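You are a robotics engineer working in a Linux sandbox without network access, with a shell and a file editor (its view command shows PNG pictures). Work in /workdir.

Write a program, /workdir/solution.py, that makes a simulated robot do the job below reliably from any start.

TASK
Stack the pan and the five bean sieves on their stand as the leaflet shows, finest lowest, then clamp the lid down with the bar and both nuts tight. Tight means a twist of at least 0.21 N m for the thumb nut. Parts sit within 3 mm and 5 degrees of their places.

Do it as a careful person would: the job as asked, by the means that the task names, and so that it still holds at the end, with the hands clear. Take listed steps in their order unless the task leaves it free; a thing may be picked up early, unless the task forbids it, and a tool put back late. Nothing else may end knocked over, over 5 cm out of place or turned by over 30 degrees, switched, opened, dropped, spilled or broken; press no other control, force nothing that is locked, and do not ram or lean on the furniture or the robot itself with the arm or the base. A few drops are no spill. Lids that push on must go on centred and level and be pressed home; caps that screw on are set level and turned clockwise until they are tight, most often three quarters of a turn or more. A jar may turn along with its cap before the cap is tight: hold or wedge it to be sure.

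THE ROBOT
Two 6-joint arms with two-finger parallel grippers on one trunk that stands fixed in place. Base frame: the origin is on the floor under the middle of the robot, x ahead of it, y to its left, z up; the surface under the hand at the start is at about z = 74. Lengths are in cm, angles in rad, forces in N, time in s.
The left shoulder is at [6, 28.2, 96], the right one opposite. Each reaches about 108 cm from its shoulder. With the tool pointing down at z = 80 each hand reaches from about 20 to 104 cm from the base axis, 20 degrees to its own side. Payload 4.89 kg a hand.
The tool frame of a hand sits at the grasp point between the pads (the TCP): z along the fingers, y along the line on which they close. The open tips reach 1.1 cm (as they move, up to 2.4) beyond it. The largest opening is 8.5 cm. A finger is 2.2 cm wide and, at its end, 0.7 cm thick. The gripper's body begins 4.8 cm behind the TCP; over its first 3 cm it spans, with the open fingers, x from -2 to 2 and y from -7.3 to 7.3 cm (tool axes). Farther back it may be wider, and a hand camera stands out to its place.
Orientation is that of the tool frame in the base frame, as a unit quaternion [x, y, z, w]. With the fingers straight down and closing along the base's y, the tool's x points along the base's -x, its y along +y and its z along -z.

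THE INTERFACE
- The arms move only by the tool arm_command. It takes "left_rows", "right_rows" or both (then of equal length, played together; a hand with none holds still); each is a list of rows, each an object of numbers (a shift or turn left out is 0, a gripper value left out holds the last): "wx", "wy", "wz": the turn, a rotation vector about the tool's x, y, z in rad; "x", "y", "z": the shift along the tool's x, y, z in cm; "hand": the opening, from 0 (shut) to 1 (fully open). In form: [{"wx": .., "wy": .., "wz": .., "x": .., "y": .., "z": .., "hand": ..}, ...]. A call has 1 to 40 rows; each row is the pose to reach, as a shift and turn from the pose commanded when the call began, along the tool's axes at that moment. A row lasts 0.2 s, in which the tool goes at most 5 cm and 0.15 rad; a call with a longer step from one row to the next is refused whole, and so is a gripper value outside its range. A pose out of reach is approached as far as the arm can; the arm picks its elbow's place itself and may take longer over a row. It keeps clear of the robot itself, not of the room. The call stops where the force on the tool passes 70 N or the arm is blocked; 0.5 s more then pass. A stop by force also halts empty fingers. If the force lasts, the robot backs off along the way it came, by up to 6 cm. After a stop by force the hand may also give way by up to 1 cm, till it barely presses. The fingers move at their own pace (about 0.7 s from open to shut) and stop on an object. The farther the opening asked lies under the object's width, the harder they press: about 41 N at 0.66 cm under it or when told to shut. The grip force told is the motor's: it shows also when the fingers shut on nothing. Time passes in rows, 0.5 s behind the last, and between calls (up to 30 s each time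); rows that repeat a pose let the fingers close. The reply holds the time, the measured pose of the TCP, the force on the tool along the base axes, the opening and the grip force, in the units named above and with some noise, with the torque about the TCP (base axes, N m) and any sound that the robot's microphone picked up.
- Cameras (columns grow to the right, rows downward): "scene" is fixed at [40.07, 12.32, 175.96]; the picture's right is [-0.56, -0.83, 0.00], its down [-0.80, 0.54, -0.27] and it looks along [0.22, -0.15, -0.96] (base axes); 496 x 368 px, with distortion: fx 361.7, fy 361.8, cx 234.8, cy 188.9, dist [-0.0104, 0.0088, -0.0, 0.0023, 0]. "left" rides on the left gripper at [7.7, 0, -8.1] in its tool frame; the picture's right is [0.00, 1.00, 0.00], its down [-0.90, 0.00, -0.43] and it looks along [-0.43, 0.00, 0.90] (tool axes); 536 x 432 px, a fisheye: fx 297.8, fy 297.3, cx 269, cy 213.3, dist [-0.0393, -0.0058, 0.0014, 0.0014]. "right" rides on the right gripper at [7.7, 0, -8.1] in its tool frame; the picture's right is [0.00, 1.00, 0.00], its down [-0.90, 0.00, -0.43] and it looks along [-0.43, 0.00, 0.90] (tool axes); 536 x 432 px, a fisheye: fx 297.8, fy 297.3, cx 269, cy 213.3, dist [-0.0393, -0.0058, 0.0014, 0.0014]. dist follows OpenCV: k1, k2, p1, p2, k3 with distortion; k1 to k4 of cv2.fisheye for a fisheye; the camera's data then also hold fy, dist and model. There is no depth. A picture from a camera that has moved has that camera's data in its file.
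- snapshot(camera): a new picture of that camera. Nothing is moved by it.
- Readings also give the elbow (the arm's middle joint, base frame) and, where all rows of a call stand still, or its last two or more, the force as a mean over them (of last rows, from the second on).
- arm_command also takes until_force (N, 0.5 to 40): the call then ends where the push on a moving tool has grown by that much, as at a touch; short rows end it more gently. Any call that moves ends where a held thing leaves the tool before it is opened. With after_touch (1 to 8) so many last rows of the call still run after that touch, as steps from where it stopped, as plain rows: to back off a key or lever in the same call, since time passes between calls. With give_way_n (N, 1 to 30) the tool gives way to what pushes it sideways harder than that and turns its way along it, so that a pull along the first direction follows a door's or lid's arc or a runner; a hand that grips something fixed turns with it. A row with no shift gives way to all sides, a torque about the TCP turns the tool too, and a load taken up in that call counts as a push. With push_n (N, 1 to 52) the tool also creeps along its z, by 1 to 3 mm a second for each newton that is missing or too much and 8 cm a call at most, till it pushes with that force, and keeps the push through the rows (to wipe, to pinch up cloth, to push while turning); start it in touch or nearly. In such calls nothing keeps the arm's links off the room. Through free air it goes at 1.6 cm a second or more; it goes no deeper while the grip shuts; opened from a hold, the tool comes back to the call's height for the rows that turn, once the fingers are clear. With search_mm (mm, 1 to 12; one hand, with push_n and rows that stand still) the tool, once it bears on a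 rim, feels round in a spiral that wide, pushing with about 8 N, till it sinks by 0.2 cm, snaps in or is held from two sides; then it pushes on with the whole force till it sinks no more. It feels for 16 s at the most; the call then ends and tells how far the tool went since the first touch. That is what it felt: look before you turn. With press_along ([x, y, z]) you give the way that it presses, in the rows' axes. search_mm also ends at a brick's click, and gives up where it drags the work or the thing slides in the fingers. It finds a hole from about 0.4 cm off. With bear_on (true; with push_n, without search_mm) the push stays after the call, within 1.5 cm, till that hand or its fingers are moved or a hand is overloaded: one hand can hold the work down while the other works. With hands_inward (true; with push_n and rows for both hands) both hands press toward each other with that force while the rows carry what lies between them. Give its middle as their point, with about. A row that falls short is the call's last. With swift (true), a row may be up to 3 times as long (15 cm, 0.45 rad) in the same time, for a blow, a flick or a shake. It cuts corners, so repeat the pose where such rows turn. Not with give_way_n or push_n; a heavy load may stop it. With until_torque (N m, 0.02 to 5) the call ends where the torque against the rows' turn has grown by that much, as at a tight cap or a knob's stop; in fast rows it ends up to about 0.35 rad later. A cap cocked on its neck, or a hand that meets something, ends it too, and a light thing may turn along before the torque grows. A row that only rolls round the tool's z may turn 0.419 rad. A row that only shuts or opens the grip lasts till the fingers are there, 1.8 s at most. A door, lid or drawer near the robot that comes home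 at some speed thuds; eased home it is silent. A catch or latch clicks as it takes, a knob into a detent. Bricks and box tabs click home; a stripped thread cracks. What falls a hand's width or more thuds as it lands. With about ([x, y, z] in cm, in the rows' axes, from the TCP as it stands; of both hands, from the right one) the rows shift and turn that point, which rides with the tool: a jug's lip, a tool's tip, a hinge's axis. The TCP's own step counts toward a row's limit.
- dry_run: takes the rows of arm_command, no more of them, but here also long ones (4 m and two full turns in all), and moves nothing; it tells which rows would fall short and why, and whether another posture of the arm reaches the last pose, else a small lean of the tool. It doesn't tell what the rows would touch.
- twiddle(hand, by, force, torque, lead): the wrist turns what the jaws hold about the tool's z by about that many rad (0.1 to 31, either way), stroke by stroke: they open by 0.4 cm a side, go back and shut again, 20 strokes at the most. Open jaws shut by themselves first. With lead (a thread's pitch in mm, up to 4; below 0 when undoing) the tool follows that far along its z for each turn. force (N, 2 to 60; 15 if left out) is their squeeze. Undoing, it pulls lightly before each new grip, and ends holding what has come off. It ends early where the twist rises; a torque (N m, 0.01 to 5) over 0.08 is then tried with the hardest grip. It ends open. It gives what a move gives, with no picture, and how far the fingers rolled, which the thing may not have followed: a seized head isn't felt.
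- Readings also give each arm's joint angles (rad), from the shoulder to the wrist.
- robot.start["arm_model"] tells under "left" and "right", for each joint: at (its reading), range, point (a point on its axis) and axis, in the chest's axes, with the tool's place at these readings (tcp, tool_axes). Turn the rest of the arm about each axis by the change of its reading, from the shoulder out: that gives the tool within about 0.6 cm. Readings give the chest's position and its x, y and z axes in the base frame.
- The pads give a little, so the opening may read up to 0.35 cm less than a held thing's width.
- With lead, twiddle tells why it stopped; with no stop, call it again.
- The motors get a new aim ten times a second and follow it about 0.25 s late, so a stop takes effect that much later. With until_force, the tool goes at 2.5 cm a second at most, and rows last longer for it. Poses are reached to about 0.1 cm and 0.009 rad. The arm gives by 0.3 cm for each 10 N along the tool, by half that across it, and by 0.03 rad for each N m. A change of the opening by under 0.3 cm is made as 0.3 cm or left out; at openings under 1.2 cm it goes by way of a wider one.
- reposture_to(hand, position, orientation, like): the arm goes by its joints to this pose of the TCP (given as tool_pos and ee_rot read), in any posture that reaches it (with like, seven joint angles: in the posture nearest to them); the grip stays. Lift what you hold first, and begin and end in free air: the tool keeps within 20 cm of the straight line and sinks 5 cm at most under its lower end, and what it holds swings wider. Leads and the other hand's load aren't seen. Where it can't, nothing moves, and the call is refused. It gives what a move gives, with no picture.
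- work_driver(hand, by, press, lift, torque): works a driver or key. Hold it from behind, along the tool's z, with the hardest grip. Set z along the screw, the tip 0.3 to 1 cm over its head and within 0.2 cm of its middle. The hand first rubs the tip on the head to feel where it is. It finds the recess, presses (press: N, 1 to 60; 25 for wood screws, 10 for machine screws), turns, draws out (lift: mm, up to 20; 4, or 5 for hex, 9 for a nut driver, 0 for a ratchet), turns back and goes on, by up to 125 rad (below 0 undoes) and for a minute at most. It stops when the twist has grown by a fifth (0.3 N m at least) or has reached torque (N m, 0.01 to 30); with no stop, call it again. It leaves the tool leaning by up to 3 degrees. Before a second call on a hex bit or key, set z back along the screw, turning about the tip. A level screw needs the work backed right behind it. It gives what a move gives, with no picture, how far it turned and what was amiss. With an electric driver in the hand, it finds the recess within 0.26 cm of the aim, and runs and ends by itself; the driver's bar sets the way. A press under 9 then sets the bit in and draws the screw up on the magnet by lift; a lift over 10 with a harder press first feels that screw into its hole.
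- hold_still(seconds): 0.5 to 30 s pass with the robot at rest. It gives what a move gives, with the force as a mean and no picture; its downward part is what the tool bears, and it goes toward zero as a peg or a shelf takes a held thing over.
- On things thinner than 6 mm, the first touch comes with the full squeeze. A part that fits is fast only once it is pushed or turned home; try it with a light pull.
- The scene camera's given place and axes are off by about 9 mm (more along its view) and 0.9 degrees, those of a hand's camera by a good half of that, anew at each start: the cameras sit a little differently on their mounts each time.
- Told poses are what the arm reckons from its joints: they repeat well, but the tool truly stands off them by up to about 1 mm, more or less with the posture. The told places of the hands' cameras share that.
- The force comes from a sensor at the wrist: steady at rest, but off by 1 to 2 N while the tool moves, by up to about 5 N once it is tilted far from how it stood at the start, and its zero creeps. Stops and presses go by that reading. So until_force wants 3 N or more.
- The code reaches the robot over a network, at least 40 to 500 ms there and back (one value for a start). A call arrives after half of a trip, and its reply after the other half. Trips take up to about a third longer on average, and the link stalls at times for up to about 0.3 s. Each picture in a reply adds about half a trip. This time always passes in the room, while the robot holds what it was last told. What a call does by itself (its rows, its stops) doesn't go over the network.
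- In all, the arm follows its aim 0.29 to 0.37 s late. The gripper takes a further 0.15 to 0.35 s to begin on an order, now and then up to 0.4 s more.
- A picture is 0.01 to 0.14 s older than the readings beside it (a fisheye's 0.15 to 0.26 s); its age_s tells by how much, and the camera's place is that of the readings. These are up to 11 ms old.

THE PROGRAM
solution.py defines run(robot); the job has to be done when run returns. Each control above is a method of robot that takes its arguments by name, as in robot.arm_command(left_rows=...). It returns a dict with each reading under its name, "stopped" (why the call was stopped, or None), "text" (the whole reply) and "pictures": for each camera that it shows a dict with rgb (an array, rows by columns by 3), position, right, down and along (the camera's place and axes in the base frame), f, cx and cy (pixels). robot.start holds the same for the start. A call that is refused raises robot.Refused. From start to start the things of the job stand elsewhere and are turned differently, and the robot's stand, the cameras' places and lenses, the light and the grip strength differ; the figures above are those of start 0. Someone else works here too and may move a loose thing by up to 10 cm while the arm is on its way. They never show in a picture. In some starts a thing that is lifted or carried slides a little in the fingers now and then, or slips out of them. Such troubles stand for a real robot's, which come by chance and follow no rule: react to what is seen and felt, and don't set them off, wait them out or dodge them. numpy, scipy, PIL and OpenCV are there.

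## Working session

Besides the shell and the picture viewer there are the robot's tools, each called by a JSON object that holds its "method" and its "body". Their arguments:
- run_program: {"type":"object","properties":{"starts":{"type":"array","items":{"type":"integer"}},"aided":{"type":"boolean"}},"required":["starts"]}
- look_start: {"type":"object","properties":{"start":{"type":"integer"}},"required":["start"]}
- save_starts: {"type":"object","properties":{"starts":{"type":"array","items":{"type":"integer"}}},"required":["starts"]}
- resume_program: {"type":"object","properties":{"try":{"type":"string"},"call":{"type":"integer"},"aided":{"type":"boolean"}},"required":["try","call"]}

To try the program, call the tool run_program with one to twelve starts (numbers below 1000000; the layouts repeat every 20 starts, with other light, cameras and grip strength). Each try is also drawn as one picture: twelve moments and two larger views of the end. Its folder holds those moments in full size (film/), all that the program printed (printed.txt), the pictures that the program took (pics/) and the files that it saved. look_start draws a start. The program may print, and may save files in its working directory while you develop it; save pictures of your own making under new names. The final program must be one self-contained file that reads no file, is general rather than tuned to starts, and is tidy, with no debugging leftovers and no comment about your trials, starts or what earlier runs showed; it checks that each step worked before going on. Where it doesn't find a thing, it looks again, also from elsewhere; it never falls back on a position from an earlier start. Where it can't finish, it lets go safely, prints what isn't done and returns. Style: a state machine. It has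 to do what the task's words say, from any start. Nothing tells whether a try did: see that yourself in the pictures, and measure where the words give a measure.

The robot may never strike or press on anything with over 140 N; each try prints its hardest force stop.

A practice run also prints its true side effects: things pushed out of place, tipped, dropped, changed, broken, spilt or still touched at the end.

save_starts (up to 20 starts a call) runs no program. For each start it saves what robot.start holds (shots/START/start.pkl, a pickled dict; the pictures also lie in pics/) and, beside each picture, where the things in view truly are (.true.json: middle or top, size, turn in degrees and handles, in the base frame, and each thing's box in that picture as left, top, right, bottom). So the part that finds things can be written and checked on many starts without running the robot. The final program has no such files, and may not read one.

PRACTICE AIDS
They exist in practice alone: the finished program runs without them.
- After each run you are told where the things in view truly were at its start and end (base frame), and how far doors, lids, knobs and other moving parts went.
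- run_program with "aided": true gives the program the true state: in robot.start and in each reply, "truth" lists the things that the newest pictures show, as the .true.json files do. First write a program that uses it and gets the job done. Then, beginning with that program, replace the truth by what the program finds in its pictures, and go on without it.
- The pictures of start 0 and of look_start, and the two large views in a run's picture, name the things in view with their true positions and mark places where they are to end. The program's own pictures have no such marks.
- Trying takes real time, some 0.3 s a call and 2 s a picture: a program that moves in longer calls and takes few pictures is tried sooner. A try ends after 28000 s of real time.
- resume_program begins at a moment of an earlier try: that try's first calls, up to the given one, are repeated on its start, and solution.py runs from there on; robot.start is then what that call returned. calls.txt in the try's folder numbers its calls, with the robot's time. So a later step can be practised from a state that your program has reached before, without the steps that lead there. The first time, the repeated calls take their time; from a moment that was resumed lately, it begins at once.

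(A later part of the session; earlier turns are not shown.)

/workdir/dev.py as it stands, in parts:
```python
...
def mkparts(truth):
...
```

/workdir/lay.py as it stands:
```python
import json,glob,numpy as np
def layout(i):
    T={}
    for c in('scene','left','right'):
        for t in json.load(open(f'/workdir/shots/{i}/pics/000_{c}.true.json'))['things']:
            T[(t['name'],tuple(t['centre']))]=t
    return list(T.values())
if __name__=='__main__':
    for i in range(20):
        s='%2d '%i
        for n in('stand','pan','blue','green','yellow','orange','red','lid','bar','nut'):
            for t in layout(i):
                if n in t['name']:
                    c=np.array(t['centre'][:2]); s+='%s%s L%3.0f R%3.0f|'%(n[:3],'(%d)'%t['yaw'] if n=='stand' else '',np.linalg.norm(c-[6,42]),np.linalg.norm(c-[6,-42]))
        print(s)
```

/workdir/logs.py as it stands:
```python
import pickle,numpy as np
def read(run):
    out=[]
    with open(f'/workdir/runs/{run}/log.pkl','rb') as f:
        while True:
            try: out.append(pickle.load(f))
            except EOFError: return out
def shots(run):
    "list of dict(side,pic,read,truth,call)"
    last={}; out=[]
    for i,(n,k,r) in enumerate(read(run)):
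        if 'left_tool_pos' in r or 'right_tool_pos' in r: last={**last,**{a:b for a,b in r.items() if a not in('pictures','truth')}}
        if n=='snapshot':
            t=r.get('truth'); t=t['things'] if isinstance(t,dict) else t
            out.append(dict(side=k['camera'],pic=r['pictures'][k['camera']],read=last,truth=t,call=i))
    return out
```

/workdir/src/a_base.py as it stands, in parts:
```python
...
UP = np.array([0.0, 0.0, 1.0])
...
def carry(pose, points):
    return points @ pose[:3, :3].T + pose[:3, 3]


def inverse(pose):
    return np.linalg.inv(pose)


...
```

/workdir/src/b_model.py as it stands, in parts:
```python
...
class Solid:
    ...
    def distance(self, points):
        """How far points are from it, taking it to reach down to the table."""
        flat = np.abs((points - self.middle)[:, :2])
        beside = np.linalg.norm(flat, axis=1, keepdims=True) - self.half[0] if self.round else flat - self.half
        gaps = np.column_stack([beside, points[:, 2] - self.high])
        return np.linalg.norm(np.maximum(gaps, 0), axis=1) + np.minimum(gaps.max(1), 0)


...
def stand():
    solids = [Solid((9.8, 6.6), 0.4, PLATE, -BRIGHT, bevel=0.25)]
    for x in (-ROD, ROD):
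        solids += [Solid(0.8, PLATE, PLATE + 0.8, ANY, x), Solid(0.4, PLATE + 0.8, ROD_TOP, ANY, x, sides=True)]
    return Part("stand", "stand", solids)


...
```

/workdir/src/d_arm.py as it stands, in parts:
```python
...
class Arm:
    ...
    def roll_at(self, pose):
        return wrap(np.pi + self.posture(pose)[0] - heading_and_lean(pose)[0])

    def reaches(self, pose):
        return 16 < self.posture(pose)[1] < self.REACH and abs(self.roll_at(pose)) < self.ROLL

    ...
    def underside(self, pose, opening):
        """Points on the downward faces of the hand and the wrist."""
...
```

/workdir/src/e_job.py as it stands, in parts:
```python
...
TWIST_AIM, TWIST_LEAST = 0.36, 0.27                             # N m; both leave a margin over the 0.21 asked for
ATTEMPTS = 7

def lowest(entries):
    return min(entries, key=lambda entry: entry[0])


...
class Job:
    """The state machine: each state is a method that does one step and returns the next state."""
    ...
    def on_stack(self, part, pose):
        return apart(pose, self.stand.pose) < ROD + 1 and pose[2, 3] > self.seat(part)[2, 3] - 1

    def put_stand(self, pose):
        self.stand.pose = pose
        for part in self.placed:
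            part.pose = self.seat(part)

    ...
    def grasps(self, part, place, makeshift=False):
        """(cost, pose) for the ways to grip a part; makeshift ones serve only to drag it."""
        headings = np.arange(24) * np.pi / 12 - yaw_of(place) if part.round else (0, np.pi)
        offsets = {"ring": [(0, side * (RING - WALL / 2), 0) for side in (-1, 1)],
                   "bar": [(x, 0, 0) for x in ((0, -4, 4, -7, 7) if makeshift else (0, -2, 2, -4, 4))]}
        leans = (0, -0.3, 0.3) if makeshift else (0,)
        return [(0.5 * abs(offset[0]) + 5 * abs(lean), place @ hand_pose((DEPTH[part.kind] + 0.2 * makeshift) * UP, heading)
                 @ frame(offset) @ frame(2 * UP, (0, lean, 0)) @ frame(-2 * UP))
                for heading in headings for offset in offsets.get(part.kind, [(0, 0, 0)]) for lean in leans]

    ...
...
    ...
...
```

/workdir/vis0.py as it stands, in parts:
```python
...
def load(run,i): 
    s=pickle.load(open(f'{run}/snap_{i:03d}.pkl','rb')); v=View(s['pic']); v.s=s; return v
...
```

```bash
        """(cost, pose) for the ways in which a hand can bring a held part to a goal."""
        turn = yaw_of(goal) - heading_and_lean(goal @ inverse(hold))[0]
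        turns = turn + np.arange(12) * np.pi / 6 if part.round else (0, np.pi)
        poses = [goal @ frame(turn=angle * UP) @ inverse(hold) for angle in turns]
        return [(self.cost(arm, pose, part, goal), pose) for pose in poses]

    def plan(self, part, place):
        """The best (cost, arm, grasp) for bringing a part from a place to its seat."""
        best = (np.inf, None, None)
        for arm in self.arms:
            ends = {}
            for extra, grasp in self.grasps(part, place):
                cost = extra + self.cost(arm, grasp, part, place) + 1.5 * (arm is not self.arm)
                if cost < best[0]:
                    hold = inverse(grasp) @ place
                    key = tuple(hold[:2, 3].round(1) + 0.0)
                    if key not in ends:
                        ends[key] = self.deliveries(arm, part, hold, self.seat(part))
                    cost += min(end + 0.4 * abs(arm.roll_at(pose) - arm.roll_at(grasp)) for end, pose in ends[key])
                    best = lowest([best, (cost, arm, grasp)])
        return best

    def plan_drag(self, part):
        """The best (cost, arm, grasp, shift) for dragging a part to where it can be taken."""
        cost, arm, grasp = lowest([(extra + self.cost(arm, grasp, part, part.pose), arm, grasp)
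                                   for arm in self.arms for extra, grasp in self.grasps(part, part.pose, True)])
        rim, others = carry(part.pose, part.solids[0].rim), self.others(part)
        room = min(0.5, gap_to(rim, others)) - 0.05
        options = [(np.inf, arm, grasp, None)]
        for way in direction(np.arange(12) * np.pi / 6):
            for distance in range(1, 19):
                shift = distance * way
                place = shifted(part.pose, shift)
                if gap_to(rim + shift, others) < room or np.isinf(self.cost(arm, shifted(grasp, shift), part, place)):
                    break
                if distance % 3 == 0:
                    options.append((cost + self.plan(part, place)[0] + 0.3 * distance, arm, grasp, shift))
        return lowest(options)

    def delivery(self):
        """The pose of the hand that puts the held part at its goal."""
        arm = self.arm
        cost, pose = lowest([(cost + 0.4 * abs(arm.roll_at(pose) - arm.roll), pose)
                             for cost, pose in self.deliveries(arm, self.part, self.hold, self.goal)])
        if np.isinf(cost):
            raise Trouble("the hand cannot bring it to its place")
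        return pose

    def aim(self):
        """Correct the delivery pose for the latest goal and hold."""
        turn = heading_and_lean(self.release)[0] - heading_and_lean(self.goal @ inverse(self.hold))[0]
        turn = turn if self.part.round else np.pi * np.round(turn / np.pi)
        self.release = self.goal @ frame(turn=turn * UP) @ inverse(self.hold)

    # ------------------------------------------------------------ moving

    def move(self, *targets, **options):
        if self.arm.go(*targets, **options):
            raise Trouble(f"the {self.arm.side} arm stopped: {self.arm.stopped}")

    def travel(self, target, **options):
        self.move(*self.arm.route(target), **options)

    def rise(self):
        if self.arm.position[2] < TRAVEL - 0.3:
            self.move(self.arm.within_reach(raised(self.arm.pose, TRAVEL - self.arm.position[2])))

    def park(self, arm):
        rest = hand_pose((40, -46 * arm.sign, 108), np.pi)
        if apart(arm.pose, rest) > 2 and arm.go(*arm.route(rest)):
            raise Trouble(f"the {arm.side} arm stopped: {arm.stopped}")

    def use(self, arm):
        self.park(self.arms[arm is self.arms[0]])
        self.arm = arm

    def overlook_stand(self):
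        """A view of the whole stand from above."""
        arm = self.arm
        spot = self.stand.pose[:3, 3] + 5 * unit(self.stand.pose[:3, 1] * np.sign(-self.stand.pose[0, 1]))
        self.travel(arm.within_reach(hand_pose((*spot[:2], TRAVEL + 2), 0.95 * np.pi)), opening=Arm.OPEN)
        view = self.look()
        if not self.watch_stand(view):
            before = self.stand.pose
            self.search(self.stand)
            self.put_stand(facing(self.stand.pose, before))
            raise Trouble("the stand has moved")
        return view

    def gripping(self):
        girth = GIRTH[self.part.kind]
        return girth - 0.3 < self.arm.width < girth + 0.5

    def check_hold(self):
        """Look at the held part, note where it lies in the fingers, and return the view."""
        view = self.look()
        hold = in_hand(view, self.part, self.hold) if self.gripping() else None
        if hold is None:
            raise Trouble("it is not in the hand as it should be")
        self.hold, self.part.pose = hold, view.hand @ hold
        return view

    def let_go(self):
        if self.hold is not None:
            self.part.pose = self.arm.pose @ self.hold
        self.arm.grip(OPENING[self.part.kind])
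        self.hold = None

    # ------------------------------------------------------------ states: finding and taking

    def survey(self):
        """Look over the bench with both hands, and let each measure its camera round the stand."""
        views = []
        for x, y, z in ((54, 26, 114), (70, 30, 108)):
            routes = [arm.route(hand_pose((x, -arm.sign * y, z), np.pi)) for arm in self.arms]
            if go_together(self.arms, routes, Arm.OPEN):
                raise Trouble("the arms stopped on their way to look round")
            views += [arm.look() for arm in self.arms]
        if not self.find(self.stand, views):
            self.search(self.stand)
        for arm in self.arms:
            self.use(arm)
            spot = self.stand.pose[:2, 3] + 7 * unit(arm.base[:2] - self.stand.pose[:2, 3])
            ahead = np.pi + arm.posture(hand_pose((*spot, TRAVEL), np.pi))[0]
            for turn, back, z in ((-1.7, 0, 104), (-0.6, 5, 112), (0.6, 0, 104), (1.7, 2, 108)):
                self.travel(arm.within_reach(hand_pose((spot[0] - back, spot[1], z), ahead + turn)))
                views.insert(0, arm.look())
            self.measure_camera([view for view in views if view.arm is arm])
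        for part in sorted(self.order, key=lambda part: part.name == "pan"):
            if part.pose is None:
                self.find(part, views)
        self.wall = min(self.wall, *(part.pose[1, 3] - 20 for part in self.others()))
        return self.approach

    def measure_camera(self, views):
        arm, marks = self.arm, []
        for part in (self.stand, *self.layers[1:-1], self.bar):
            if self.find(part, views) if part.pose is None else any(self.find_near(part, view, 3) for view in views):
                marks.append(part)
        if self.stand in marks:
            for part, pose in zip(marks, calibrate(arm, views, marks, self.others)):
                part.pose = pose
            arm.calibrated = (agreement(views[:4], self.stand, self.stand.pose, self.others(self.stand)) or 0) > 0.6
        print('      mount', arm.side, arm.mount.round(4), [part.name for part in marks], fmt(self.stand.pose))  # dbg
        if not arm.calibrated:
            arm.mount, self.stand.pose = np.zeros(6), None
            raise Trouble(f"the {arm.side} camera could not be measured")

    def approach(self):
        """Go over the next part until it is seen to lie where the grasp was planned."""
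        part = self.part = next(part for part in self.order if part not in self.placed)
        if part.pose is None:
            self.search(part)
        for _ in range(5):
            planned, self.drag = part.pose, None
            cost, arm, grasp = self.plan(part, planned)
            if np.isinf(cost):
                cost, arm, grasp, self.drag = self.plan_drag(part)
            if np.isinf(cost):
                raise Trouble("no hand can get at it")
            self.use(arm)
            hover = arm.within_reach(raised(grasp, 9))
            self.travel(hover, opening=OPENING[part.kind])
            if not (self.find_on_stack if self.on_stack(part, planned) else self.find_near)(part, self.look()):
                self.search(part)
                continue
            part.pose = facing(part.pose, planned, part.round)
            self.grasp = part.pose @ inverse(planned) @ grasp
            print('      grasp', arm.side, fmt(self.grasp), 'moved %.2f' % apart(self.grasp, grasp), 'gap %.2f' % self.clearance(arm, self.grasp, part, part.pose), 'drag', self.drag)  # dbg
            if (apart(self.grasp, grasp) < 1.2 and abs(wrap(yaw_of(self.grasp) - yaw_of(grasp))) < 0.1
                    and self.clearance(arm, self.grasp, part, part.pose) > 0.1):
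                return self.take
        raise Trouble("it does not stay where it is seen")

    def take(self):
        """Go down, grip the part and lift it."""
        arm, part = self.arm, self.part
        self.move(raised(self.grasp, 6), raised(self.grasp, 3), speed=2.5)
        if arm.touch(self.grasp, speed=0.5):
            self.bumps.append(self.grasp)
            raise Trouble("the fingers met something on the way down")
        arm.grip(0)
        print('      grip', arm.width, arm.force, fmt(arm.pose))  # dbg
        if not self.gripping():
            raise Trouble("the fingers did not close on it")
        if self.drag is not None:
            return self.drag_clear
        hold = inverse(arm.pose) @ part.pose
        hold[:2, 3] = (inverse(self.grasp) @ part.pose)[:2, 3]
        self.hold = in_hand(self.look(), part, hold)
        if self.hold is None:
            raise Trouble("it is not between the fingers as it should be")
        self.move(raised(self.grasp, 2), speed=1.0)
        return self.sight

    def drag_clear(self):
        """Drag the gripped part over the table to where there is room to take it."""
        if self.arm.touch(shifted(self.grasp, self.drag), force=12, speed=0.5):
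            raise Trouble("it caught on something while it was dragged")
        self.part.pose = shifted(self.part.pose, self.drag)
        self.let_go()
        return self.approach

    # ------------------------------------------------------------ states: stacking

    def sight(self):
        """Bring the camera over the place where the part goes, and measure that place."""
        arm, part = self.arm, self.part
        for _ in range(3):
            self.goal = self.seat(part)
            self.release = self.delivery()
            inward = np.sign(self.release[:3, 1] @ (arm.base - self.release[:3, 3]))
            beside = {"lid": (-7.5, 0, 0), "bar": (-5, 11 * inward, 0)}.get(part.kind, (-3, 0, 0))
            spot = self.release @ frame(beside)
            self.travel(arm.within_reach(raised(spot, TRAVEL - spot[2, 3])), speed=3.5)
            view, before = self.check_hold(), self.stand.pose
            if self.watch_stand(view) and apart(before, self.stand.pose) < 1.5:
                self.goal = self.measure_seat(view)
                return self.lower
        raise Trouble("the stand is not where it was")

    def measure_seat(self, view):
        """Where the part has to go, by the rod that it goes over or the part that it will rest on."""
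        part, seat = self.part, self.seat(self.part)
        if part.kind == "nut":
            mark, expected, others = rod_tip(), raised(seat, ENTRY["nut"]), [part]
        elif self.placed:
            mark = self.placed[-1]
            expected, others = mark.pose, self.unstacked()
        else:
            return seat
        pose = fit([view], mark, expected, others, 0.3)
        off = pose[:3, 3] - expected[:3, 3]
        print('      mark', mark.name, fmt(pose), agreement([view], mark, pose, others), 'off', off.round(2))  # dbg
        if (agreement([view], mark, pose, others) or 0) < 0.55:
            return seat
        if part.kind == "bar":
            return shifted(seat, off / 2)
        return shifted(seat, off - unit(off) * min(0.04 * (part.kind != "nut"), np.linalg.norm(off)))

    def shortfall(self):
        """How far the held part is above its goal."""
        return (self.arm.pose @ self.hold - self.goal)[2, 3]

    def lower(self):
        """Lower the part on to its seat and feel that it gets all the way down; if not, try a little aside."""
        arm, part = self.arm, self.part
        entry = ENTRY[part.kind]
        play = min(0.4, 0.6 * entry)
        self.aim()
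        self.move(*arm.route(raised(self.release, entry + 3.5), arm.position[2]), speed=3.5)
        for aside in (np.zeros(3), np.zeros(3), *(0.2 * direction(np.array([0, 2, 4, 1, 3, 5]) * np.pi / 3))):
            self.check_hold()
            self.aim()
            target = shifted(self.release, aside)
            self.move(raised(target, entry + 2), raised(target, entry + 0.6), speed=1.2)
            touched = arm.touch(raised(target, -0.7), speed=0.25)
            print('      touched', touched, 'short %.2f' % self.shortfall(), (arm.pose - target)[:2, 3].round(2), arm.force)  # dbg
            if not self.gripping():
                raise Trouble("it slipped from the fingers")
            if not touched:
                raise Trouble("there is nothing under it")
            if self.shortfall() > play:
                self.check_hold()
            if self.shortfall() <= play:
                return self.mount_nut if part.kind == "nut" else self.inspect
            self.move(raised(arm.pose, 1.5), speed=1.0)
        raise Trouble("it does not go down on to its seat")

    def inspect(self):
        """Let go, and see from above that the part has stayed on its seat."""
        self.let_go()
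        self.rise()
        view = self.look()
        self.watch_stand(view)
        if not self.seated(view, self.part, self.seat(self.part)):
            raise Trouble("it does not sit right")
        return self.accept

    def accept(self):
        self.placed.append(self.part)
        self.put_stand(self.stand.pose)
        return self.approach

    # ------------------------------------------------------------ states: the nuts

    def mount_nut(self):
        """The nut stands on the tip of its rod: give it its first turn."""
        arm, pivot = self.arm, self.hold[0, 3]
        self.threads[self.part] = Thread(arm, carry(arm.pose, np.array([pivot, 0, 0]))[:2])
        self.hold = None
        self.accept()
        self.catch(pivot)
        return self.start_thread

    def catch(self, pivot=0.0):
        """Turn the gripped nut under a light push, then pull to feel whether the thread holds it."""
        arm, thread = self.arm, self.threads[self.part]
        angle = min(2.6, Arm.ROLL - arm.roll)
        arm.spin(angle, 0, step=0.14, pivot=pivot, push_n=6)
        low = arm.position[2]
        print('      pushed', angle, arm.position, arm.force, arm.twist)  # dbg
        arm.send([row(frame(-lift * UP)) for lift in (0.2, 0.4, 0.55, 0.55, 0.55)])
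        print('      pull', arm.position[2] - low, arm.force, arm.width)  # dbg
        if self.gripping() and arm.position[2] - low < 0.15:
            thread.caught, thread.turned = True, angle
        arm.send([row(frame(0.4 * UP))] * 2)

    def wind_back(self):
        """Bring the open hand round the nut, with the wrist at the start of its range; returns the pose to grip in."""
        thread = self.threads[self.part]
        self.use(thread.arm)
        arm = self.arm
        pose = thread.hand(np.pi + arm.posture(thread.hand(0))[0] + Arm.ROLL - 0.05)
        if np.linalg.norm(arm.position - pose[:3, 3]) < 1:
            arm.spin(0.05 - Arm.ROLL - arm.roll, OPENING["nut"])
        else:
            self.travel(raised(pose, 3), opening=OPENING["nut"])
            arm.touch(pose, speed=0.5)
        if arm.stopped:
            raise Trouble("the fingers met something beside it")
        return pose

    def check_nut(self):
        """The fingers have to be on the nut; if it has left its rod, it is a loose part again."""
        if not self.gripping():
            self.placed.remove(self.part)
            del self.threads[self.part]
            raise Trouble("it is not on its rod")

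    def start_thread(self):
        """Take the nut afresh and turn it until its thread has caught."""
        for _ in range(5):
            if self.threads[self.part].caught:
                return self.run_down
            start = self.wind_back()
            self.arm.spin(0, 0, start=start)
            self.check_nut()
            self.catch()
        raise Trouble("its thread does not catch")

    def spin_on(self, limit):
        """Spin the nut on, stroke by stroke, until it has turned as far as the limit or bears on the bar."""
        thread = self.threads[self.part]
        for _ in range(14):
            if thread.down or thread.turned > limit - 0.5:
                return
            start = self.wind_back()
            arm, unloaded = self.arm, self.arm.force
            angle, roll = min(2 * Arm.ROLL - 0.1, limit - thread.turned), arm.roll
            stopped = arm.spin(angle, GIRTH["nut"] - 0.35, LEAD * angle, start=start, until_torque=0.08)
            self.check_nut()
            thread.turned += arm.roll - roll
            thread.axis = thread.axis + np.clip(0.025 * (arm.force - unloaded)[:2], -0.15, 0.15)
            thread.down = stopped is not None and thread.turned > FREE_RUN - 6
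            print('      stroke %.2f %.2f' % (arm.roll - roll, thread.turned), thread.axis.round(2), unloaded, arm.force, arm.twist, arm.width, bool(stopped))  # dbg
        raise Trouble("it does not run down to the bar")

    def leave_nut(self):
        self.let_go()
        self.rise()

    def run_down(self):
        """Run the first nut to just over the bar, so that the bar stays level, and the second on to it."""
        first = len(self.threads) == 1
        self.spin_on(FREE_RUN if first else np.inf)
        self.leave_nut()
        return self.approach if first else self.tighten

    def twist_nut(self):
        """Turn the nut in slow, short steps with the hardest grip; returns the greatest twist that it stood."""
        best = 0.0
        for _ in range(3):
            start = self.wind_back()
            arm, zero, twist = self.arm, self.arm.twist, TWIST_AIM
            while arm.roll < 0:
                arm.spin(np.clip(2 * (TWIST_AIM - twist), 0.2, 0.6), 0, step=0.035, start=start)
                self.check_nut()
                start, twist = None, arm.twist - zero
                best = max(best, twist)
                print('      twist %.2f %.2f zero %.2f' % (arm.roll, twist, zero), arm.force, arm.width, arm.position)  # dbg
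                if best >= TWIST_AIM or arm.stopped:
                    return best
            if best >= TWIST_LEAST:
                break
        return best

    def tighten(self):
        """Tighten the nuts in turn, and try the first again after the second."""
        for self.part in (*self.nuts, self.nuts[0]):
            self.spin_on(np.inf)
            thread = self.threads[self.part]
            thread.tight = self.twist_nut() >= TWIST_LEAST
            if not thread.tight:
                raise Trouble("it does not come tight")
            self.leave_nut()
        return self.review

    def review(self):
        """See that the bar lies on the lid and the nuts on the bar."""
        view = self.overlook_stand()
        seats = {part: raised(self.seat(part), BAR_SEAT + BAR_HEIGHT - self.seats[part][2, 3]) for part in self.nuts}
        seats[self.bar] = self.seat(self.bar)
        self.checked = all([self.seated(view, part, seat) for part, seat in seats.items()])
        return self.finish

    def finish(self):
        for arm in self.arms:
            self.park(arm)

    # ------------------------------------------------------------ states: after a mishap

    def recover(self):
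        """Get the hand clear, and go on from what is known of the part."""
        self.arm.rest()
        if not all(arm.calibrated for arm in self.arms):
            return self.survey
        if self.hold is not None and self.gripping():
            return self.sight if self.attempts[self.part] % 2 else self.set_down
        self.let_go()
        self.rise()
        return self.start_thread if self.part in self.threads else self.locate

    def put_back(self):
        """Put the held part down where it was taken."""
        self.travel(raised(self.grasp, 4), speed=3.5)
        self.arm.touch(raised(self.grasp, -0.5), speed=0.4)

    def set_down(self):
        self.put_back()
        self.let_go()
        self.rise()
        return self.locate

    def locate(self):
        """Find the part again, on the stack or on the table."""
        part = self.part
        if part.pose is not None and apart(part.pose, self.stand.pose) < 14 and part.kind != "nut":
            view = self.overlook_stand()
            if self.seated(view, part, self.seat(part)):
                return self.accept
            if self.find_on_stack(part, view):
                return self.approach
        self.search(part)
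        return self.approach

    def give_up(self):
        if self.hold is not None and self.gripping():
            self.put_back()
        self.let_go()
        return self.finish


def run(robot):
    Job(robot).run()
E
python3 - <<'E'
p='src/b_model.py'; s=open(p).read()
s=s.replace("""SIEVES = {""","""BAR_SEAT = PLATE + 6 * PITCH + LID_TOP - 0.05
SIEVES = {""")
s=s.replace('''RING, WALL, PITCH, SPIGOT =''','''def gap_to(points, parts):
    """The least distance from the points to the parts."""
    return min(solid.distance(carry(inverse(part.pose), points)).min() for part in parts
               for solid in part.solids if not solid.hole and solid.high - solid.low > 0.1)


RING, WALL, PITCH, SPIGOT =''')
open(p,'w').write(s)
p='src/a_base.py'; s=open(p).read()
s=s.replace('''def hand_pose(''','''def facing(pose, like, freely=False):
    """The pose, turned about its own axis (freely, or by a half turn) to face as another does."""
    turn = wrap(yaw_of(like) - yaw_of(pose))
    return pose @ frame(turn=(turn if freely else np.pi * np.round(turn / np.pi)) * UP)


def hand_pose(''')
open(p,'w').write(s)
E
./build.sh
cat > t6.py <<'E'
from dev import *
class Rb:
    def __init__(s,st): s.start=st; s.clock=0; s.n=0
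import lay
for i in range(20):
    st=pickle.load(open(f'shots/{i}/start.pkl','rb')); J=Job(Rb(st)); P=mkparts(lay.layout(i)); nuts=[p for p in P if p.name=='nut']
    for p in [J.stand]+J.order:
        q=nuts.pop() if p.kind=='nut' else [q for q in P if q.name==p.name][0]; p.pose=q.pose
    J.wall=min(J.wall,*(p.pose[1,3]-20 for p in J.others()))
    s='%2d '%i; t=time.time()
    for p in J.order:
        c,a,g=J.plan(p,p.pose)
        if np.isinf(c):
            c,a,g,d=J.plan_drag(p)
            if np.isinf(c): s+='%s NONE|'%p.name[:3]; J.placed.append(p); J.put_stand(J.stand.pose); continue
            s+='DRAG(%s g%.1f x%.0f lean%.1f)'%(d[:2].round(0),J.clearance(a,g,p,p.pose),(inverse(g)@p.pose)[0,3],np.pi-tilt_of(g)); p.pose=shifted(p.pose,d); c,a,g=J.plan(p,p.pose)
        J.arm=a; J.part=p; J.hold=inverse(g)@p.pose; J.goal=J.seat(p); a.roll=a.roll_at(g); gap=J.clearance(a,g,p,p.pose); d=J.delivery()
        s+='%s %s %4.1f>%4.1f g%.1f,%.1f%s|'%(p.name[:3],a.side[0],a.roll,a.roll_at(d),min(gap,9),J.clearance(a,d,p,J.goal),' x%.0f'%J.hold[0,3] if p.kind=='bar' else '')
        J.placed.append(p); J.put_stand(J.stand.pose)
    print(s,'%.1fs'%(time.time()-t))
E
python3 t6.py
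```

```text
1477 solution.py
 0 pan r -1.0>-1.2 g3.4,1.4|blu l  0.8> 1.1 g3.1,2.8|gre r -0.5>-1.2 g9.0,2.8|yel l  0.9> 1.1 g8.8,2.8|ora l  1.8> 1.1 g3.4,3.6|red l  1.0> 1.1 g9.0,5.3|lid r -0.4>-0.2 g3.1,3.6|bar r -1.4>-1.2 g0.5,4.4 x-2|fir r -0.1>-0.1 g9.0,1.8|sec r  0.3> 0.3 g7.0,1.8| 2.4s
 1 pan r -1.1>-1.3 g9.0,1.4|blu r -1.1>-1.3 g5.5,2.8|gre r -1.1>-1.3 g6.5,2.8|yel l  0.9> 1.0 g9.0,2.8|ora l  1.8> 1.0 g4.2,3.6|red l  0.8> 1.0 g7.1,5.3|lid r -0.3>-0.2 g2.7,3.6|DRAG([-8.  4.] g0.3 x-6 lean0.3)bar r -1.2>-1.3 g3.0,6.1 x0|fir r -0.0>-0.1 g9.0,1.8|sec r  0.1> 0.2 g9.0,1.8| 5.0s
 2 pan r -0.9>-1.1 g5.2,1.4|blu l  0.9> 1.1 g7.4,2.8|gre r -0.9>-1.1 g9.0,2.8|yel l  0.9> 1.1 g4.1,2.8|ora l -0.0> 1.1 g3.5,3.6|red l  0.5> 0.5 g9.0,4.2|lid r -0.2>-0.1 g3.4,3.6|bar r -0.8>-1.2 g8.6,6.1 x-0|fir r -0.0>-0.0 g5.3,1.8|sec r -0.1>-0.2 g3.1,1.8| 2.7s
 3 pan r -1.2>-1.2 g4.3,1.4|blu r -0.8>-1.2 g3.6,2.8|gre r -0.9>-1.2 g8.0,2.8|yel l  0.9> 1.0 g5.3,2.8|ora l  1.5> 1.0 g3.5,3.6|red l  0.4> 0.4 g3.6,4.2|lid r -0.3>-0.2 g2.2,3.6|bar r -1.8>-1.3 g5.5,6.1 x0|fir r -0.0>-0.1 g3.6,1.8|sec r  0.1> 0.2 g1.5,1.8| 2.4s
 4 pan r -0.4>-1.0 g4.4,1.4|blu l  0.9> 1.2 g7.8,2.8|gre r -0.9>-1.0 g9.0,2.8|yel l  0.9> 1.2 g8.8,2.8|ora l  0.6> 1.3 g7.1,3.6|red l  0.5> 0.7 g9.0,4.2|lid r -0.0> 0.0 g5.2,3.6|bar r -1.1>-1.0 g7.9,6.1 x0|fir r  0.1> 0.1 g4.0,1.8|sec r -0.1>-0.1 g9.0,1.8| 2.6s
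 5 pan r -1.0>-1.3 g3.1,1.4|blu r -0.9>-1.3 g3.4,2.8|gre r -0.5>-1.3 g9.0,2.8|yel l  0.9> 1.0 g8.7,2.8|ora l  1.8> 1.0 g4.0,3.6|red l  0.9> 1.0 g5.9,5.3|lid r -0.3>-0.3 g2.8,3.6|bar r -0.2>-1.3 g7.4,6.1 x-0|fir r -0.2>-0.2 g3.9,1.8|sec r  0.2> 0.2 g9.0,1.8| 2.3s
 6 pan r -0.9>-1.2 g3.7,1.4|blu r -1.4>-1.2 g4.2,2.8|gre r -0.8>-1.2 g4.5,2.8|yel l  0.9> 1.1 g4.9,2.8|ora l  1.6> 1.1 g3.2,3.6|red l  0.4> 0.5 g3.1,4.2|lid r -0.3>-0.2 g2.7,3.6|bar r  0.7>-1.2 g9.0,6.1 x0|fir r  0.6> 0.4 g3.1,1.8|sec r  0.2> 0.2 g9.0,1.8| 2.2s
 7 pan r -0.5>-1.5 g7.5,1.4|blu r -1.3>-1.5 g3.3,2.8|gre r -0.8>-1.5 g9.0,2.8|yel r -1.1>-1.5 g7.7,2.8|ora r -0.2>-1.5 g3.1,3.6|red r -0.9>-0.9 g9.0,4.2|lid r -0.7>-0.4 g3.0,3.6|bar NONE|fir r -0.2>-0.3 g5.2,1.8|sec r  0.7> 0.5 g3.5,1.8| 2.9s
 8 pan r -0.9>-1.4 g4.2,1.4|blu r -1.0>-1.4 g4.0,2.8|gre r -0.6>-1.4 g8.0,2.8|yel r -1.4>-1.4 g6.5,2.8|ora r -0.6>-1.5 g3.9,3.6|red r -0.7>-0.9 g9.0,4.2|lid r -0.5>-0.4 g2.6,3.6|bar r  0.4> 1.7 g8.5,6.1 x0|fir r -0.2>-0.3 g4.6,1.8|sec r -0.1> 0.0 g9.0,1.8| 2.5s
 9 pan r -0.9>-1.2 g3.0,1.4|blu r -1.1>-1.2 g9.0,2.8|gre r -0.9>-1.2 g9.0,2.8|yel l  0.9> 1.1 g4.2,2.8|ora l  1.8> 1.1 g4.0,3.6|red l  0.4> 0.5 g5.2,4.2|lid r -0.3>-0.2 g2.7,3.6|bar r -1.1>-1.2 g3.2,4.4 x2|fir r  0.9> 0.4 g0.8,1.8|DRAG([-3. -5.] g1.8 x0 lean0.3)sec r -0.5>-0.3 g3.0,1.8| 8.4s
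10 pan r  0.4> 0.4 g8.9,1.4|blu r -0.1> 0.2 g3.3,2.8|gre r  0.3> 0.4 g6.7,2.8|yel l -0.4>-0.5 g9.0,2.8|ora l -0.6>-0.5 g7.6,3.6|red l -0.1> 0.0 g9.0,4.2|lid r -0.1>-0.2 g5.4,4.9|bar r  0.0> 0.3 g4.6,6.1 x0|fir r -0.7>-0.7 g3.2,1.8|sec r  0.2> 0.3 g3.0,1.8| 2.5s
11 pan r -0.9>-1.3 g4.2,1.4|blu r -0.9>-1.3 g4.7,2.8|gre r -0.5>-1.3 g5.5,2.8|yel r -1.1>-1.3 g3.6,2.8|ora r  0.1>-1.3 g3.6,3.6|red r -0.8>-0.7 g8.7,4.2|lid r -0.7>-0.8 g3.9,4.9|bar r  0.8>-1.3 g5.9,6.1 x0|fir r -0.2>-0.1 g9.0,1.8|sec r  0.2> 0.1 g8.3,1.8| 2.8s
12 pan r  0.2> 0.2 g5.7,1.4|blu r  0.1> 0.2 g4.2,2.8|gre r  0.3> 0.5 g6.4,2.8|yel l -0.6>-0.6 g9.0,2.8|ora l -0.6>-0.6 g7.7,3.6|red l -0.1>-0.0 g9.0,4.2|lid r -0.1>-0.2 g4.3,4.9|bar r -0.9> 0.4 g4.6,6.1 x0|fir r  0.4> 0.3 g1.3,1.8|sec r -0.0>-0.1 g2.9,1.8| 2.8s
13 pan r -0.9>-1.1 g4.4,1.4|blu r -0.6>-1.1 g3.7,2.8|gre r -1.0>-1.1 g9.0,2.8|yel l  1.0> 1.1 g9.0,2.8|ora l  0.5> 1.1 g7.7,3.6|red l  0.4> 0.5 g4.8,4.2|lid r -0.3>-0.1 g3.6,3.6|bar r -1.3>-1.2 g9.0,6.1 x0|fir r -0.1>-0.0 g5.5,1.8|sec r  0.2> 0.3 g4.8,1.8| 2.7s
14 pan r -1.0>-1.3 g7.5,1.4|blu r -1.1>-1.3 g8.2,2.8|gre r -0.9>-1.3 g9.0,2.8|yel r -0.9>-1.3 g4.8,2.8|ora r -0.0>-1.3 g3.5,3.6|red r -0.8>-0.7 g9.0,4.2|lid r -0.6>-0.3 g2.7,3.6|bar NONE|fir r -0.6>-0.7 g0.8,1.8|sec r -0.3>-0.4 g3.9,1.8| 3.2s
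15 pan r -1.1>-1.2 g7.1,1.4|blu l  0.9> 1.1 g3.1,2.8|gre r -1.0>-1.2 g4.8,2.8|yel l  0.9> 1.1 g5.3,2.8|ora l  2.1> 1.1 g3.3,3.6|red l  1.0> 1.1 g7.1,5.3|lid r -0.3>-0.2 g2.8,3.6|bar r -0.9>-1.3 g6.8,6.1 x0|fir r  0.2> 0.2 g9.0,1.8|sec r -1.7>-0.6 g0.4,1.8| 2.2s
16 pan r -0.9>-1.4 g6.1,1.4|blu r -0.2>-1.4 g3.7,2.8|gre r -1.0>-1.4 g5.4,2.8|yel l  1.1> 0.9 g9.0,2.8|ora l  1.4> 0.9 g4.5,3.6|red r -0.7>-0.8 g9.0,4.2|lid r -0.4>-0.4 g3.0,3.6|bar r  1.2> 1.7 g3.9,6.1 x0|fir r -0.2>-0.2 g9.0,1.8|sec r  0.1> 0.0 g8.0,1.8| 2.4s
17 pan r -0.9>-1.2 g8.6,1.4|blu r -0.8>-1.2 g3.6,2.8|gre r -1.1>-1.2 g5.5,2.8|yel r -1.0>-1.2 g4.0,2.8|ora r -0.7>-1.3 g4.7,3.6|red r -0.7>-0.7 g9.0,4.2|lid r -0.6>-0.2 g2.5,3.6|bar r -1.3>-1.3 g1.6,6.1 x0|fir r -0.1>-0.1 g8.7,1.8|sec r -0.8>-0.4 g1.0,1.8| 3.0s
18 pan r -1.1>-1.1 g8.6,1.4|blu r -1.1>-1.1 g4.9,2.8|gre r -1.1>-1.1 g9.0,2.8|yel r -1.2>-1.1 g3.6,2.8|ora r -0.5>-1.2 g4.5,3.6|red r -0.6>-0.6 g9.0,4.2|lid r -0.1>-0.1 g3.9,3.6|DRAG([-3. -1.] g0.5 x-6 lean0.3)bar r -1.2>-1.2 g1.5,6.1 x0|fir r -0.0>-0.0 g9.0,1.8|DRAG([-5. -3.] g1.9 x0 lean0.3)sec r -0.2>-0.2 g3.8,1.8| 12.2s
19 pan r -1.0>-1.2 g5.8,1.4|blu r -1.0>-1.2 g6.4,2.8|gre r -1.0>-1.2 g9.0,2.8|yel l  0.9> 1.0 g9.0,2.8|ora l  0.5> 1.1 g8.2,3.6|red l  0.6> 0.5 g8.9,4.2|lid r -0.3>-0.2 g2.7,3.6|bar r -0.3>-1.2 g6.3,6.1 x-0|fir r  0.0>-0.1 g4.7,1.8|sec r  0.2> 0.3 g3.9,1.8| 2.8s
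```

```bash
cd /workdir && cat > t10.py <<'E'
from dev import *
class Rb:
    def __init__(s,st): s.start=st; s.clock=0; s.n=0
import lay
for i in (1,7,14,18):
    st=pickle.load(open(f'shots/{i}/start.pkl','rb')); J=Job(Rb(st)); P=mkparts(lay.layout(i)); nuts=[p for p in P if p.name=='nut']
    for p in [J.stand]+J.order:
        q=nuts.pop() if p.kind=='nut' else [q for q in P if q.name==p.name][0]; p.pose=q.pose
    J.placed=J.layers[:]; J.put_stand(J.stand.pose); p=J.bar; a=J.arms[1]
    print(i)
    for extra,g in J.grasps(p,p.pose,True):
        pts=a.underside(g,4.3); h=inverse(g)@p.pose
        if abs(h[0,3])<5: continue
        def worst(things):
            d=np.min([s.distance(carry(inverse(t.pose),pts)) for t in things for s in t.solids if not s.hole and s.high-s.low>.1],0); k=d.argmin()
            return '%.2f %s'%(d[k],carry(inverse(g),pts[k]).round(1))
        print('  x%.1f lean %.1f roll %.1f'%(h[0,3],np.arcsin(g[:3,0]@UP),a.roll_at(g)),a.reaches(g),'stand',worst([J.stand]),'stack',worst(J.layers),'nuts',worst(J.nuts))
E
python3 t10.py
```

```text
1
  x7.0 lean 0.0 roll -1.2 True stand 0.23 [ 1.4 -3.6  0.7] stack -0.56 [ 2.  -6.9 -5. ] nuts 8.27 [ 2.   6.5 -3.5]
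  x6.9 lean -0.3 roll -1.3 True stand 0.21 [ 1.3 -3.6  0.7] stack -1.64 [ 2.  -6.9 -5. ] nuts 6.89 [ 2.   6.5 -3.5]
  x6.5 lean 0.3 roll -1.1 True stand 0.26 [-0.5 -3.6  0.7] stack 1.03 [ 2.  -6.5 -3.5] nuts 9.57 [1.3 3.6 0.7]
  x-7.0 lean 0.0 roll -1.4 True stand 0.07 [ 0.4 -3.6  0.7] stack 2.20 [-2.  -6.9 -5. ] nuts 6.89 [-2.   6.5 -3.5]
  x-6.5 lean -0.3 roll -1.5 True stand -0.02 [ 0.4 -3.6  0.7] stack 3.95 [-2.  -6.5 -3.5] nuts 7.96 [-2.   6.5 -3.5]
  x-6.9 lean 0.3 roll -1.3 True stand 0.01 [-0.4 -3.6  0.7] stack 0.51 [-2.  -6.9 -5. ] nuts 5.79 [-2.   6.5 -3.5]
  x7.0 lean 0.0 roll 1.7 True stand 0.07 [-0.4  3.6  0.7] stack 2.20 [ 2.   6.9 -5. ] nuts 6.89 [ 2.  -6.5 -3.5]
  x6.9 lean -0.3 roll 1.9 True stand 0.01 [0.4 3.6 0.7] stack 0.51 [ 2.   6.9 -5. ] nuts 5.79 [ 2.  -6.5 -3.5]
  x6.5 lean 0.3 roll 1.6 True stand -0.02 [-0.4  3.6  0.7] stack 3.27 [10.   2.  -7.5] nuts 7.96 [ 2.  -6.5 -3.5]
  x-7.0 lean 0.0 roll 2.0 True stand 0.23 [-1.3  3.6  0.7] stack -0.56 [-2.   6.9 -5. ] nuts 8.27 [-2.  -6.5 -3.5]
  x-6.5 lean -0.3 roll 2.1 True stand 0.26 [0.5 3.6 0.7] stack 1.03 [-2.   6.5 -3.5] nuts 9.57 [-1.3 -3.6  0.7]
  x-6.9 lean 0.3 roll 1.9 True stand 0.21 [-1.3  3.6  0.7] stack -1.64 [-2.   6.9 -5. ] nuts 6.89 [-2.  -6.5 -3.5]
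7
  x7.0 lean 0.0 roll -1.3 True stand 0.07 [-1.4 -3.6  0.7] stack 0.07 [ 2.  -6.9 -5. ] nuts 5.82 [-1.3  2.1  0.7]
  x6.9 lean -0.3 roll -1.4 True stand -0.32 [ 1.3 -3.6  0.7] stack -1.36 [ 2.  -6.9 -5. ] nuts 6.06 [-1.1  2.2  2.1]
  x6.5 lean 0.3 roll -1.1 True stand -0.38 [-1.4 -3.6  0.7] stack 1.77 [ 2.  -6.4 -3.5] nuts 4.79 [-2.   2.2 -2. ]
  x-7.0 lean 0.0 roll -1.6 True stand 0.10 [-1.4 -3.6  0.7] stack 1.08 [-2.  -6.9 -5. ] nuts 4.82 [1.4 2.1 0.7]
  x-6.5 lean -0.3 roll -1.8 True stand 0.14 [ 0.4 -3.7  0.7] stack 2.82 [-2.  -6.5 -3.5] nuts 3.91 [ 2.   2.1 -2. ]
  x-6.9 lean 0.3 roll -1.4 True stand 0.05 [-1.4 -3.7  0.7] stack -0.54 [-2.  -6.9 -5. ] nuts 5.06 [1.1 2.9 2.1]
  x7.0 lean 0.0 roll 1.6 True stand 0.10 [1.4 3.6 0.7] stack 1.08 [ 2.   6.9 -5. ] nuts 4.82 [-1.4 -2.1  0.7]
  x6.9 lean -0.3 roll 1.7 True stand 0.05 [1.4 3.6 0.7] stack -0.54 [ 2.   6.9 -5. ] nuts 5.06 [-1.1 -2.9  2.1]
  x6.5 lean 0.3 roll 1.4 True stand 0.14 [-0.4  3.6  0.7] stack 2.79 [10.   2.  -7.5] nuts 3.91 [-2.  -2.2 -2. ]
  x-7.0 lean 0.0 roll 1.9 True stand 0.07 [-1.3  3.6  0.7] stack 0.07 [-2.   6.9 -5. ] nuts 5.82 [ 1.3 -2.1  0.7]
  x-6.5 lean -0.3 roll 2.0 True stand -0.38 [1.4 3.6 0.7] stack 1.77 [-2.   6.4 -3.5] nuts 4.79 [ 2.  -2.2 -2. ]
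  x-6.9 lean 0.3 roll 1.7 True stand -0.32 [-1.3  3.6  0.7] stack -1.36 [-2.   6.9 -5. ] nuts 6.06 [ 1.1 -2.2  2.1]
14
  x7.0 lean 0.0 roll -1.1 True stand 0.10 [ 1.4 -3.6  0.7] stack 1.57 [ 2.  -6.9 -5. ] nuts 6.38 [-2.  -4.6 -2. ]
  x6.9 lean -0.3 roll -1.3 True stand 0.06 [ 1.3 -3.6  0.7] stack -0.09 [ 2.  -6.9 -5. ] nuts 7.05 [-1.4 -3.6  0.7]
  x6.5 lean 0.3 roll -1.0 True stand 0.10 [-0.4 -3.6  0.7] stack 2.96 [10.  -2.  -7.5] nuts 5.02 [-2.  -6.4 -3.5]
  x-7.0 lean 0.0 roll -1.4 True stand 0.07 [-1.4 -3.6  0.7] stack -0.26 [-2.  -6.9 -5. ] nuts 8.66 [ 2. -3. -2.]
  x-6.5 lean -0.3 roll -1.6 True stand -0.18 [ 1.3 -3.6  0.7] stack 1.40 [-2.  -6.4 -3.5] nuts 5.32 [10.  -2.  -7.5]
  x-6.9 lean 0.3 roll -1.2 True stand -0.12 [-1.4 -3.6  0.7] stack -1.56 [-2.  -6.9 -5. ] nuts 8.96 [ 1.1 -2.9  2.1]
  x7.0 lean 0.0 roll 1.8 True stand 0.07 [-1.3  3.6  0.7] stack -0.26 [ 2.   6.9 -5. ] nuts 8.66 [-2.  3. -2.]
  x6.9 lean -0.3 roll 1.9 True stand -0.12 [1.4 3.6 0.7] stack -1.56 [ 2.   6.9 -5. ] nuts 8.96 [-1.1  2.8  2.1]
  x6.5 lean 0.3 roll 1.6 True stand -0.18 [-1.3  3.6  0.7] stack 1.40 [ 2.   6.4 -3.5] nuts 6.90 [-5.7  2.  -7.5]
  x-7.0 lean 0.0 roll 2.0 True stand 0.10 [-1.3  3.6  0.7] stack 1.57 [-2.   6.9 -5. ] nuts 6.38 [ 2.   4.6 -2. ]
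  x-6.5 lean -0.3 roll 2.1 True stand 0.10 [0.4 3.6 0.7] stack 3.32 [-2.   6.4 -3.5] nuts 5.02 [ 2.   6.4 -3.5]
  x-6.9 lean 0.3 roll 1.9 True stand 0.06 [-1.3  3.6  0.7] stack -0.09 [-2.   6.9 -5. ] nuts 7.05 [1.4 3.6 0.7]
18
  x7.0 lean 0.0 roll -1.1 True stand 0.25 [ 1.4 -3.6  0.7] stack -1.64 [ 2.  -6.9 -5. ] nuts 10.51 [10.   2.  -7.5]
  x6.9 lean -0.3 roll -1.2 True stand 0.23 [ 1.3 -3.6  0.7] stack -1.88 [ 1.2 -6.9 -5. ] nuts 7.00 [10.   2.  -7.5]
  x6.5 lean 0.3 roll -1.0 True stand 0.34 [ 0.4 -3.6  0.7] stack -0.45 [ 2.  -6.9 -5. ] nuts 13.14 [1.4 3.7 0.7]
  x-7.0 lean 0.0 roll -1.4 True stand 0.07 [-1.4 -3.6  0.7] stack 4.02 [-2.  -6.9 -5. ] nuts 2.35 [1.4 3.6 0.7]
  x-6.5 lean -0.3 roll -1.5 True stand 0.48 [-1.1 -2.9  2.1] stack 5.79 [-2.  -6.5 -3.5] nuts 2.31 [0.4 3.6 0.7]
  x-6.9 lean 0.3 roll -1.2 True stand -0.33 [-1.3 -3.7  0.7] stack 1.57 [ -2.3  -4.  -18. ] nuts 2.43 [1.4 3.6 0.7]
  x7.0 lean 0.0 roll 1.8 True stand 0.07 [1.4 3.6 0.7] stack 3.08 [10.   2.  -7.5] nuts 2.35 [-1.4 -3.6  0.7]
  x6.9 lean -0.3 roll 1.9 True stand -0.33 [1.4 3.6 0.7] stack 1.57 [  2.3   4.  -18. ] nuts 2.43 [-1.4 -3.7  0.7]
  x6.5 lean 0.3 roll 1.6 True stand 0.48 [1.1 2.8 2.1] stack 3.93 [10.   2.  -7.5] nuts 2.31 [-0.4 -3.7  0.7]
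  x-7.0 lean 0.0 roll 2.0 True stand 0.25 [-1.4  3.6  0.7] stack -1.64 [-2.   6.9 -5. ] nuts 12.25 [-2.  -4.6 -2. ]
  x-6.5 lean -0.3 roll 2.2 True stand 0.34 [-0.5  3.6  0.7] stack -0.45 [-2.   6.9 -5. ] nuts 13.14 [-1.4 -3.7  0.7]
  x-6.9 lean 0.3 roll 1.9 True stand 0.23 [-1.3  3.6  0.7] stack -1.88 [-1.2  6.9 -5. ] nuts 9.75 [-5.7 -2.  -7.5]
```

```bash
cd /workdir && python3 - <<'E'
p='src/e_job.py'; s=open(p).read()
s=s.replace("0.2 * makeshift","0.4 * makeshift")
s=s.replace("""            planned, self.drag = part.pose, None
            cost, arm, grasp = self.plan(part, planned)
            if np.isinf(cost):
                cost, arm, grasp, self.drag = self.plan_drag(part)
""","""            planned = part.pose
            choice = (*self.plan(part, planned), None)
            if choice[0] > AWKWARD and not self.on_stack(part, planned):
                choice = lowest([choice, self.plan_drag(part)])
            cost, arm, grasp, self.drag = choice
""")
s=s.replace("ATTEMPTS = 7","AWKWARD = 12                                                    # cost of a plan above which dragging first is weighed\nATTEMPTS = 7")
open(p,'w').write(s)
p='t6.py'; s=open(p).read()
s=s.replace("""        if np.isinf(c):
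            c,a,g,d=J.plan_drag(p)
""","""        if c>AWKWARD: s+='[%.0f %.0f]'%(c,J.plan_drag(p)[0])
        if c>AWKWARD and J.plan_drag(p)[0]<c:
            c,a,g,d=J.plan_drag(p)
""").replace("        J.arm=a;","        J.arm=a;").replace("        J.placed.append(p); J.put_stand(J.stand.pose)\n    print","        J.placed.append(p); J.put_stand(J.stand.pose)\n    s=s[s.index('lid'):] if '[' not in s[:s.index('lid')] else s\n    print(i,end=' ');print")
open(p,'w').write(s)
E
python3 t6.py
```

```text
0 lid r -0.4>-0.2 g3.1,3.6|bar r -1.4>-1.2 g0.5,4.4 x-2|fir r -0.1>-0.1 g9.0,1.8|sec r  0.3> 0.3 g7.0,1.8| 2.4s
1 lid r -0.3>-0.2 g2.7,3.6|[inf 23]DRAG([-5. -8.] g0.3 x-7 lean0.0)bar r -1.4>-1.3 g4.3,6.1 x0|fir r -0.0>-0.1 g9.0,1.8|sec r  0.1> 0.2 g9.0,1.8| 9.8s
2 lid r -0.2>-0.1 g3.4,3.6|bar r -0.8>-1.2 g8.6,6.1 x-0|fir r -0.0>-0.0 g5.3,1.8|sec r -0.1>-0.2 g3.1,1.8| 2.7s
3 lid r -0.3>-0.2 g2.2,3.6|bar r -1.8>-1.3 g5.5,6.1 x0|fir r -0.0>-0.1 g3.6,1.8|sec r  0.1> 0.2 g1.5,1.8| 2.4s
4 lid r -0.0> 0.0 g5.2,3.6|bar r -1.1>-1.0 g7.9,6.1 x0|fir r  0.1> 0.1 g4.0,1.8|sec r -0.1>-0.1 g9.0,1.8| 2.6s
5 lid r -0.3>-0.3 g2.8,3.6|bar r -0.2>-1.3 g7.4,6.1 x-0|fir r -0.2>-0.2 g3.9,1.8|sec r  0.2> 0.2 g9.0,1.8| 2.4s
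6 lid r -0.3>-0.2 g2.7,3.6|bar r  0.7>-1.2 g9.0,6.1 x0|fir r  0.6> 0.4 g3.1,1.8|sec r  0.2> 0.2 g9.0,1.8| 2.3s
7 lid r -0.7>-0.4 g3.0,3.6|[inf 21]DRAG([-6.  0.] g0.3 x7 lean0.0)bar r -1.4>-1.5 g3.8,6.1 x0|fir r -0.2>-0.3 g5.2,1.8|sec r  0.7> 0.5 g3.5,1.8| 8.4s
8 lid r -0.5>-0.4 g2.6,3.6|bar r  0.4> 1.7 g8.5,6.1 x0|fir r -0.2>-0.3 g4.6,1.8|sec r -0.1> 0.0 g9.0,1.8| 2.6s
9 lid r -0.3>-0.2 g2.7,3.6|bar r -1.1>-1.2 g3.2,4.4 x2|fir r  0.9> 0.4 g0.8,1.8|[inf 13]DRAG([-3. -5.] g1.8 x0 lean0.3)sec r -0.5>-0.3 g3.0,1.8| 21.1s
10 lid r -0.1>-0.2 g5.4,4.9|bar r  0.0> 0.3 g4.6,6.1 x0|fir r -0.7>-0.7 g3.2,1.8|sec r  0.2> 0.3 g3.0,1.8| 2.6s
11 lid r -0.7>-0.8 g3.9,4.9|bar r  0.8>-1.3 g5.9,6.1 x0|fir r -0.2>-0.1 g9.0,1.8|sec r  0.2> 0.1 g8.3,1.8| 2.9s
12 lid r -0.1>-0.2 g4.3,4.9|bar r -0.9> 0.4 g4.6,6.1 x0|fir r  0.4> 0.3 g1.3,1.8|sec r -0.0>-0.1 g2.9,1.8| 2.5s
13 lid r -0.3>-0.1 g3.6,3.6|bar r -1.3>-1.2 g9.0,6.1 x0|fir r -0.1>-0.0 g5.5,1.8|sec r  0.2> 0.3 g4.8,1.8| 2.7s
14 lid r -0.6>-0.3 g2.7,3.6|[inf 22]DRAG([-5. -3.] g0.3 x7 lean0.0)bar r -1.3>-1.3 g3.1,6.1 x0|fir r -0.6>-0.7 g0.8,1.8|sec r -0.3>-0.4 g3.9,1.8| 13.3s
15 lid r -0.3>-0.2 g2.8,3.6|bar r -0.9>-1.3 g6.8,6.1 x0|fir r  0.2> 0.2 g9.0,1.8|[18 16]DRAG([-5. -3.] g1.8 x0 lean0.3)sec r -0.1>-0.1 g3.6,1.8| 22.7s
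16 lid r -0.4>-0.4 g3.0,3.6|bar r  1.2> 1.7 g3.9,6.1 x0|fir r -0.2>-0.2 g9.0,1.8|sec r  0.1> 0.0 g8.0,1.8| 2.4s
17 lid r -0.6>-0.2 g2.5,3.6|bar r -1.3>-1.3 g1.6,6.1 x0|fir r -0.1>-0.1 g8.7,1.8|sec r -0.8>-0.4 g1.0,1.8| 3.0s
18 lid r -0.1>-0.1 g3.9,3.6|[inf 18]DRAG([-5.  3.] g0.5 x-6 lean0.3)bar r -1.1>-1.2 g3.3,6.1 x0|fir r -0.0>-0.0 g9.0,1.8|[inf 11]DRAG([-5. -3.] g1.9 x0 lean0.3)sec r -0.2>-0.2 g3.8,1.8| 31.9s
19 lid r -0.3>-0.2 g2.7,3.6|bar r -0.3>-1.2 g6.3,6.1 x-0|fir r  0.0>-0.1 g4.7,1.8|sec r  0.2> 0.3 g3.9,1.8| 2.8s
```

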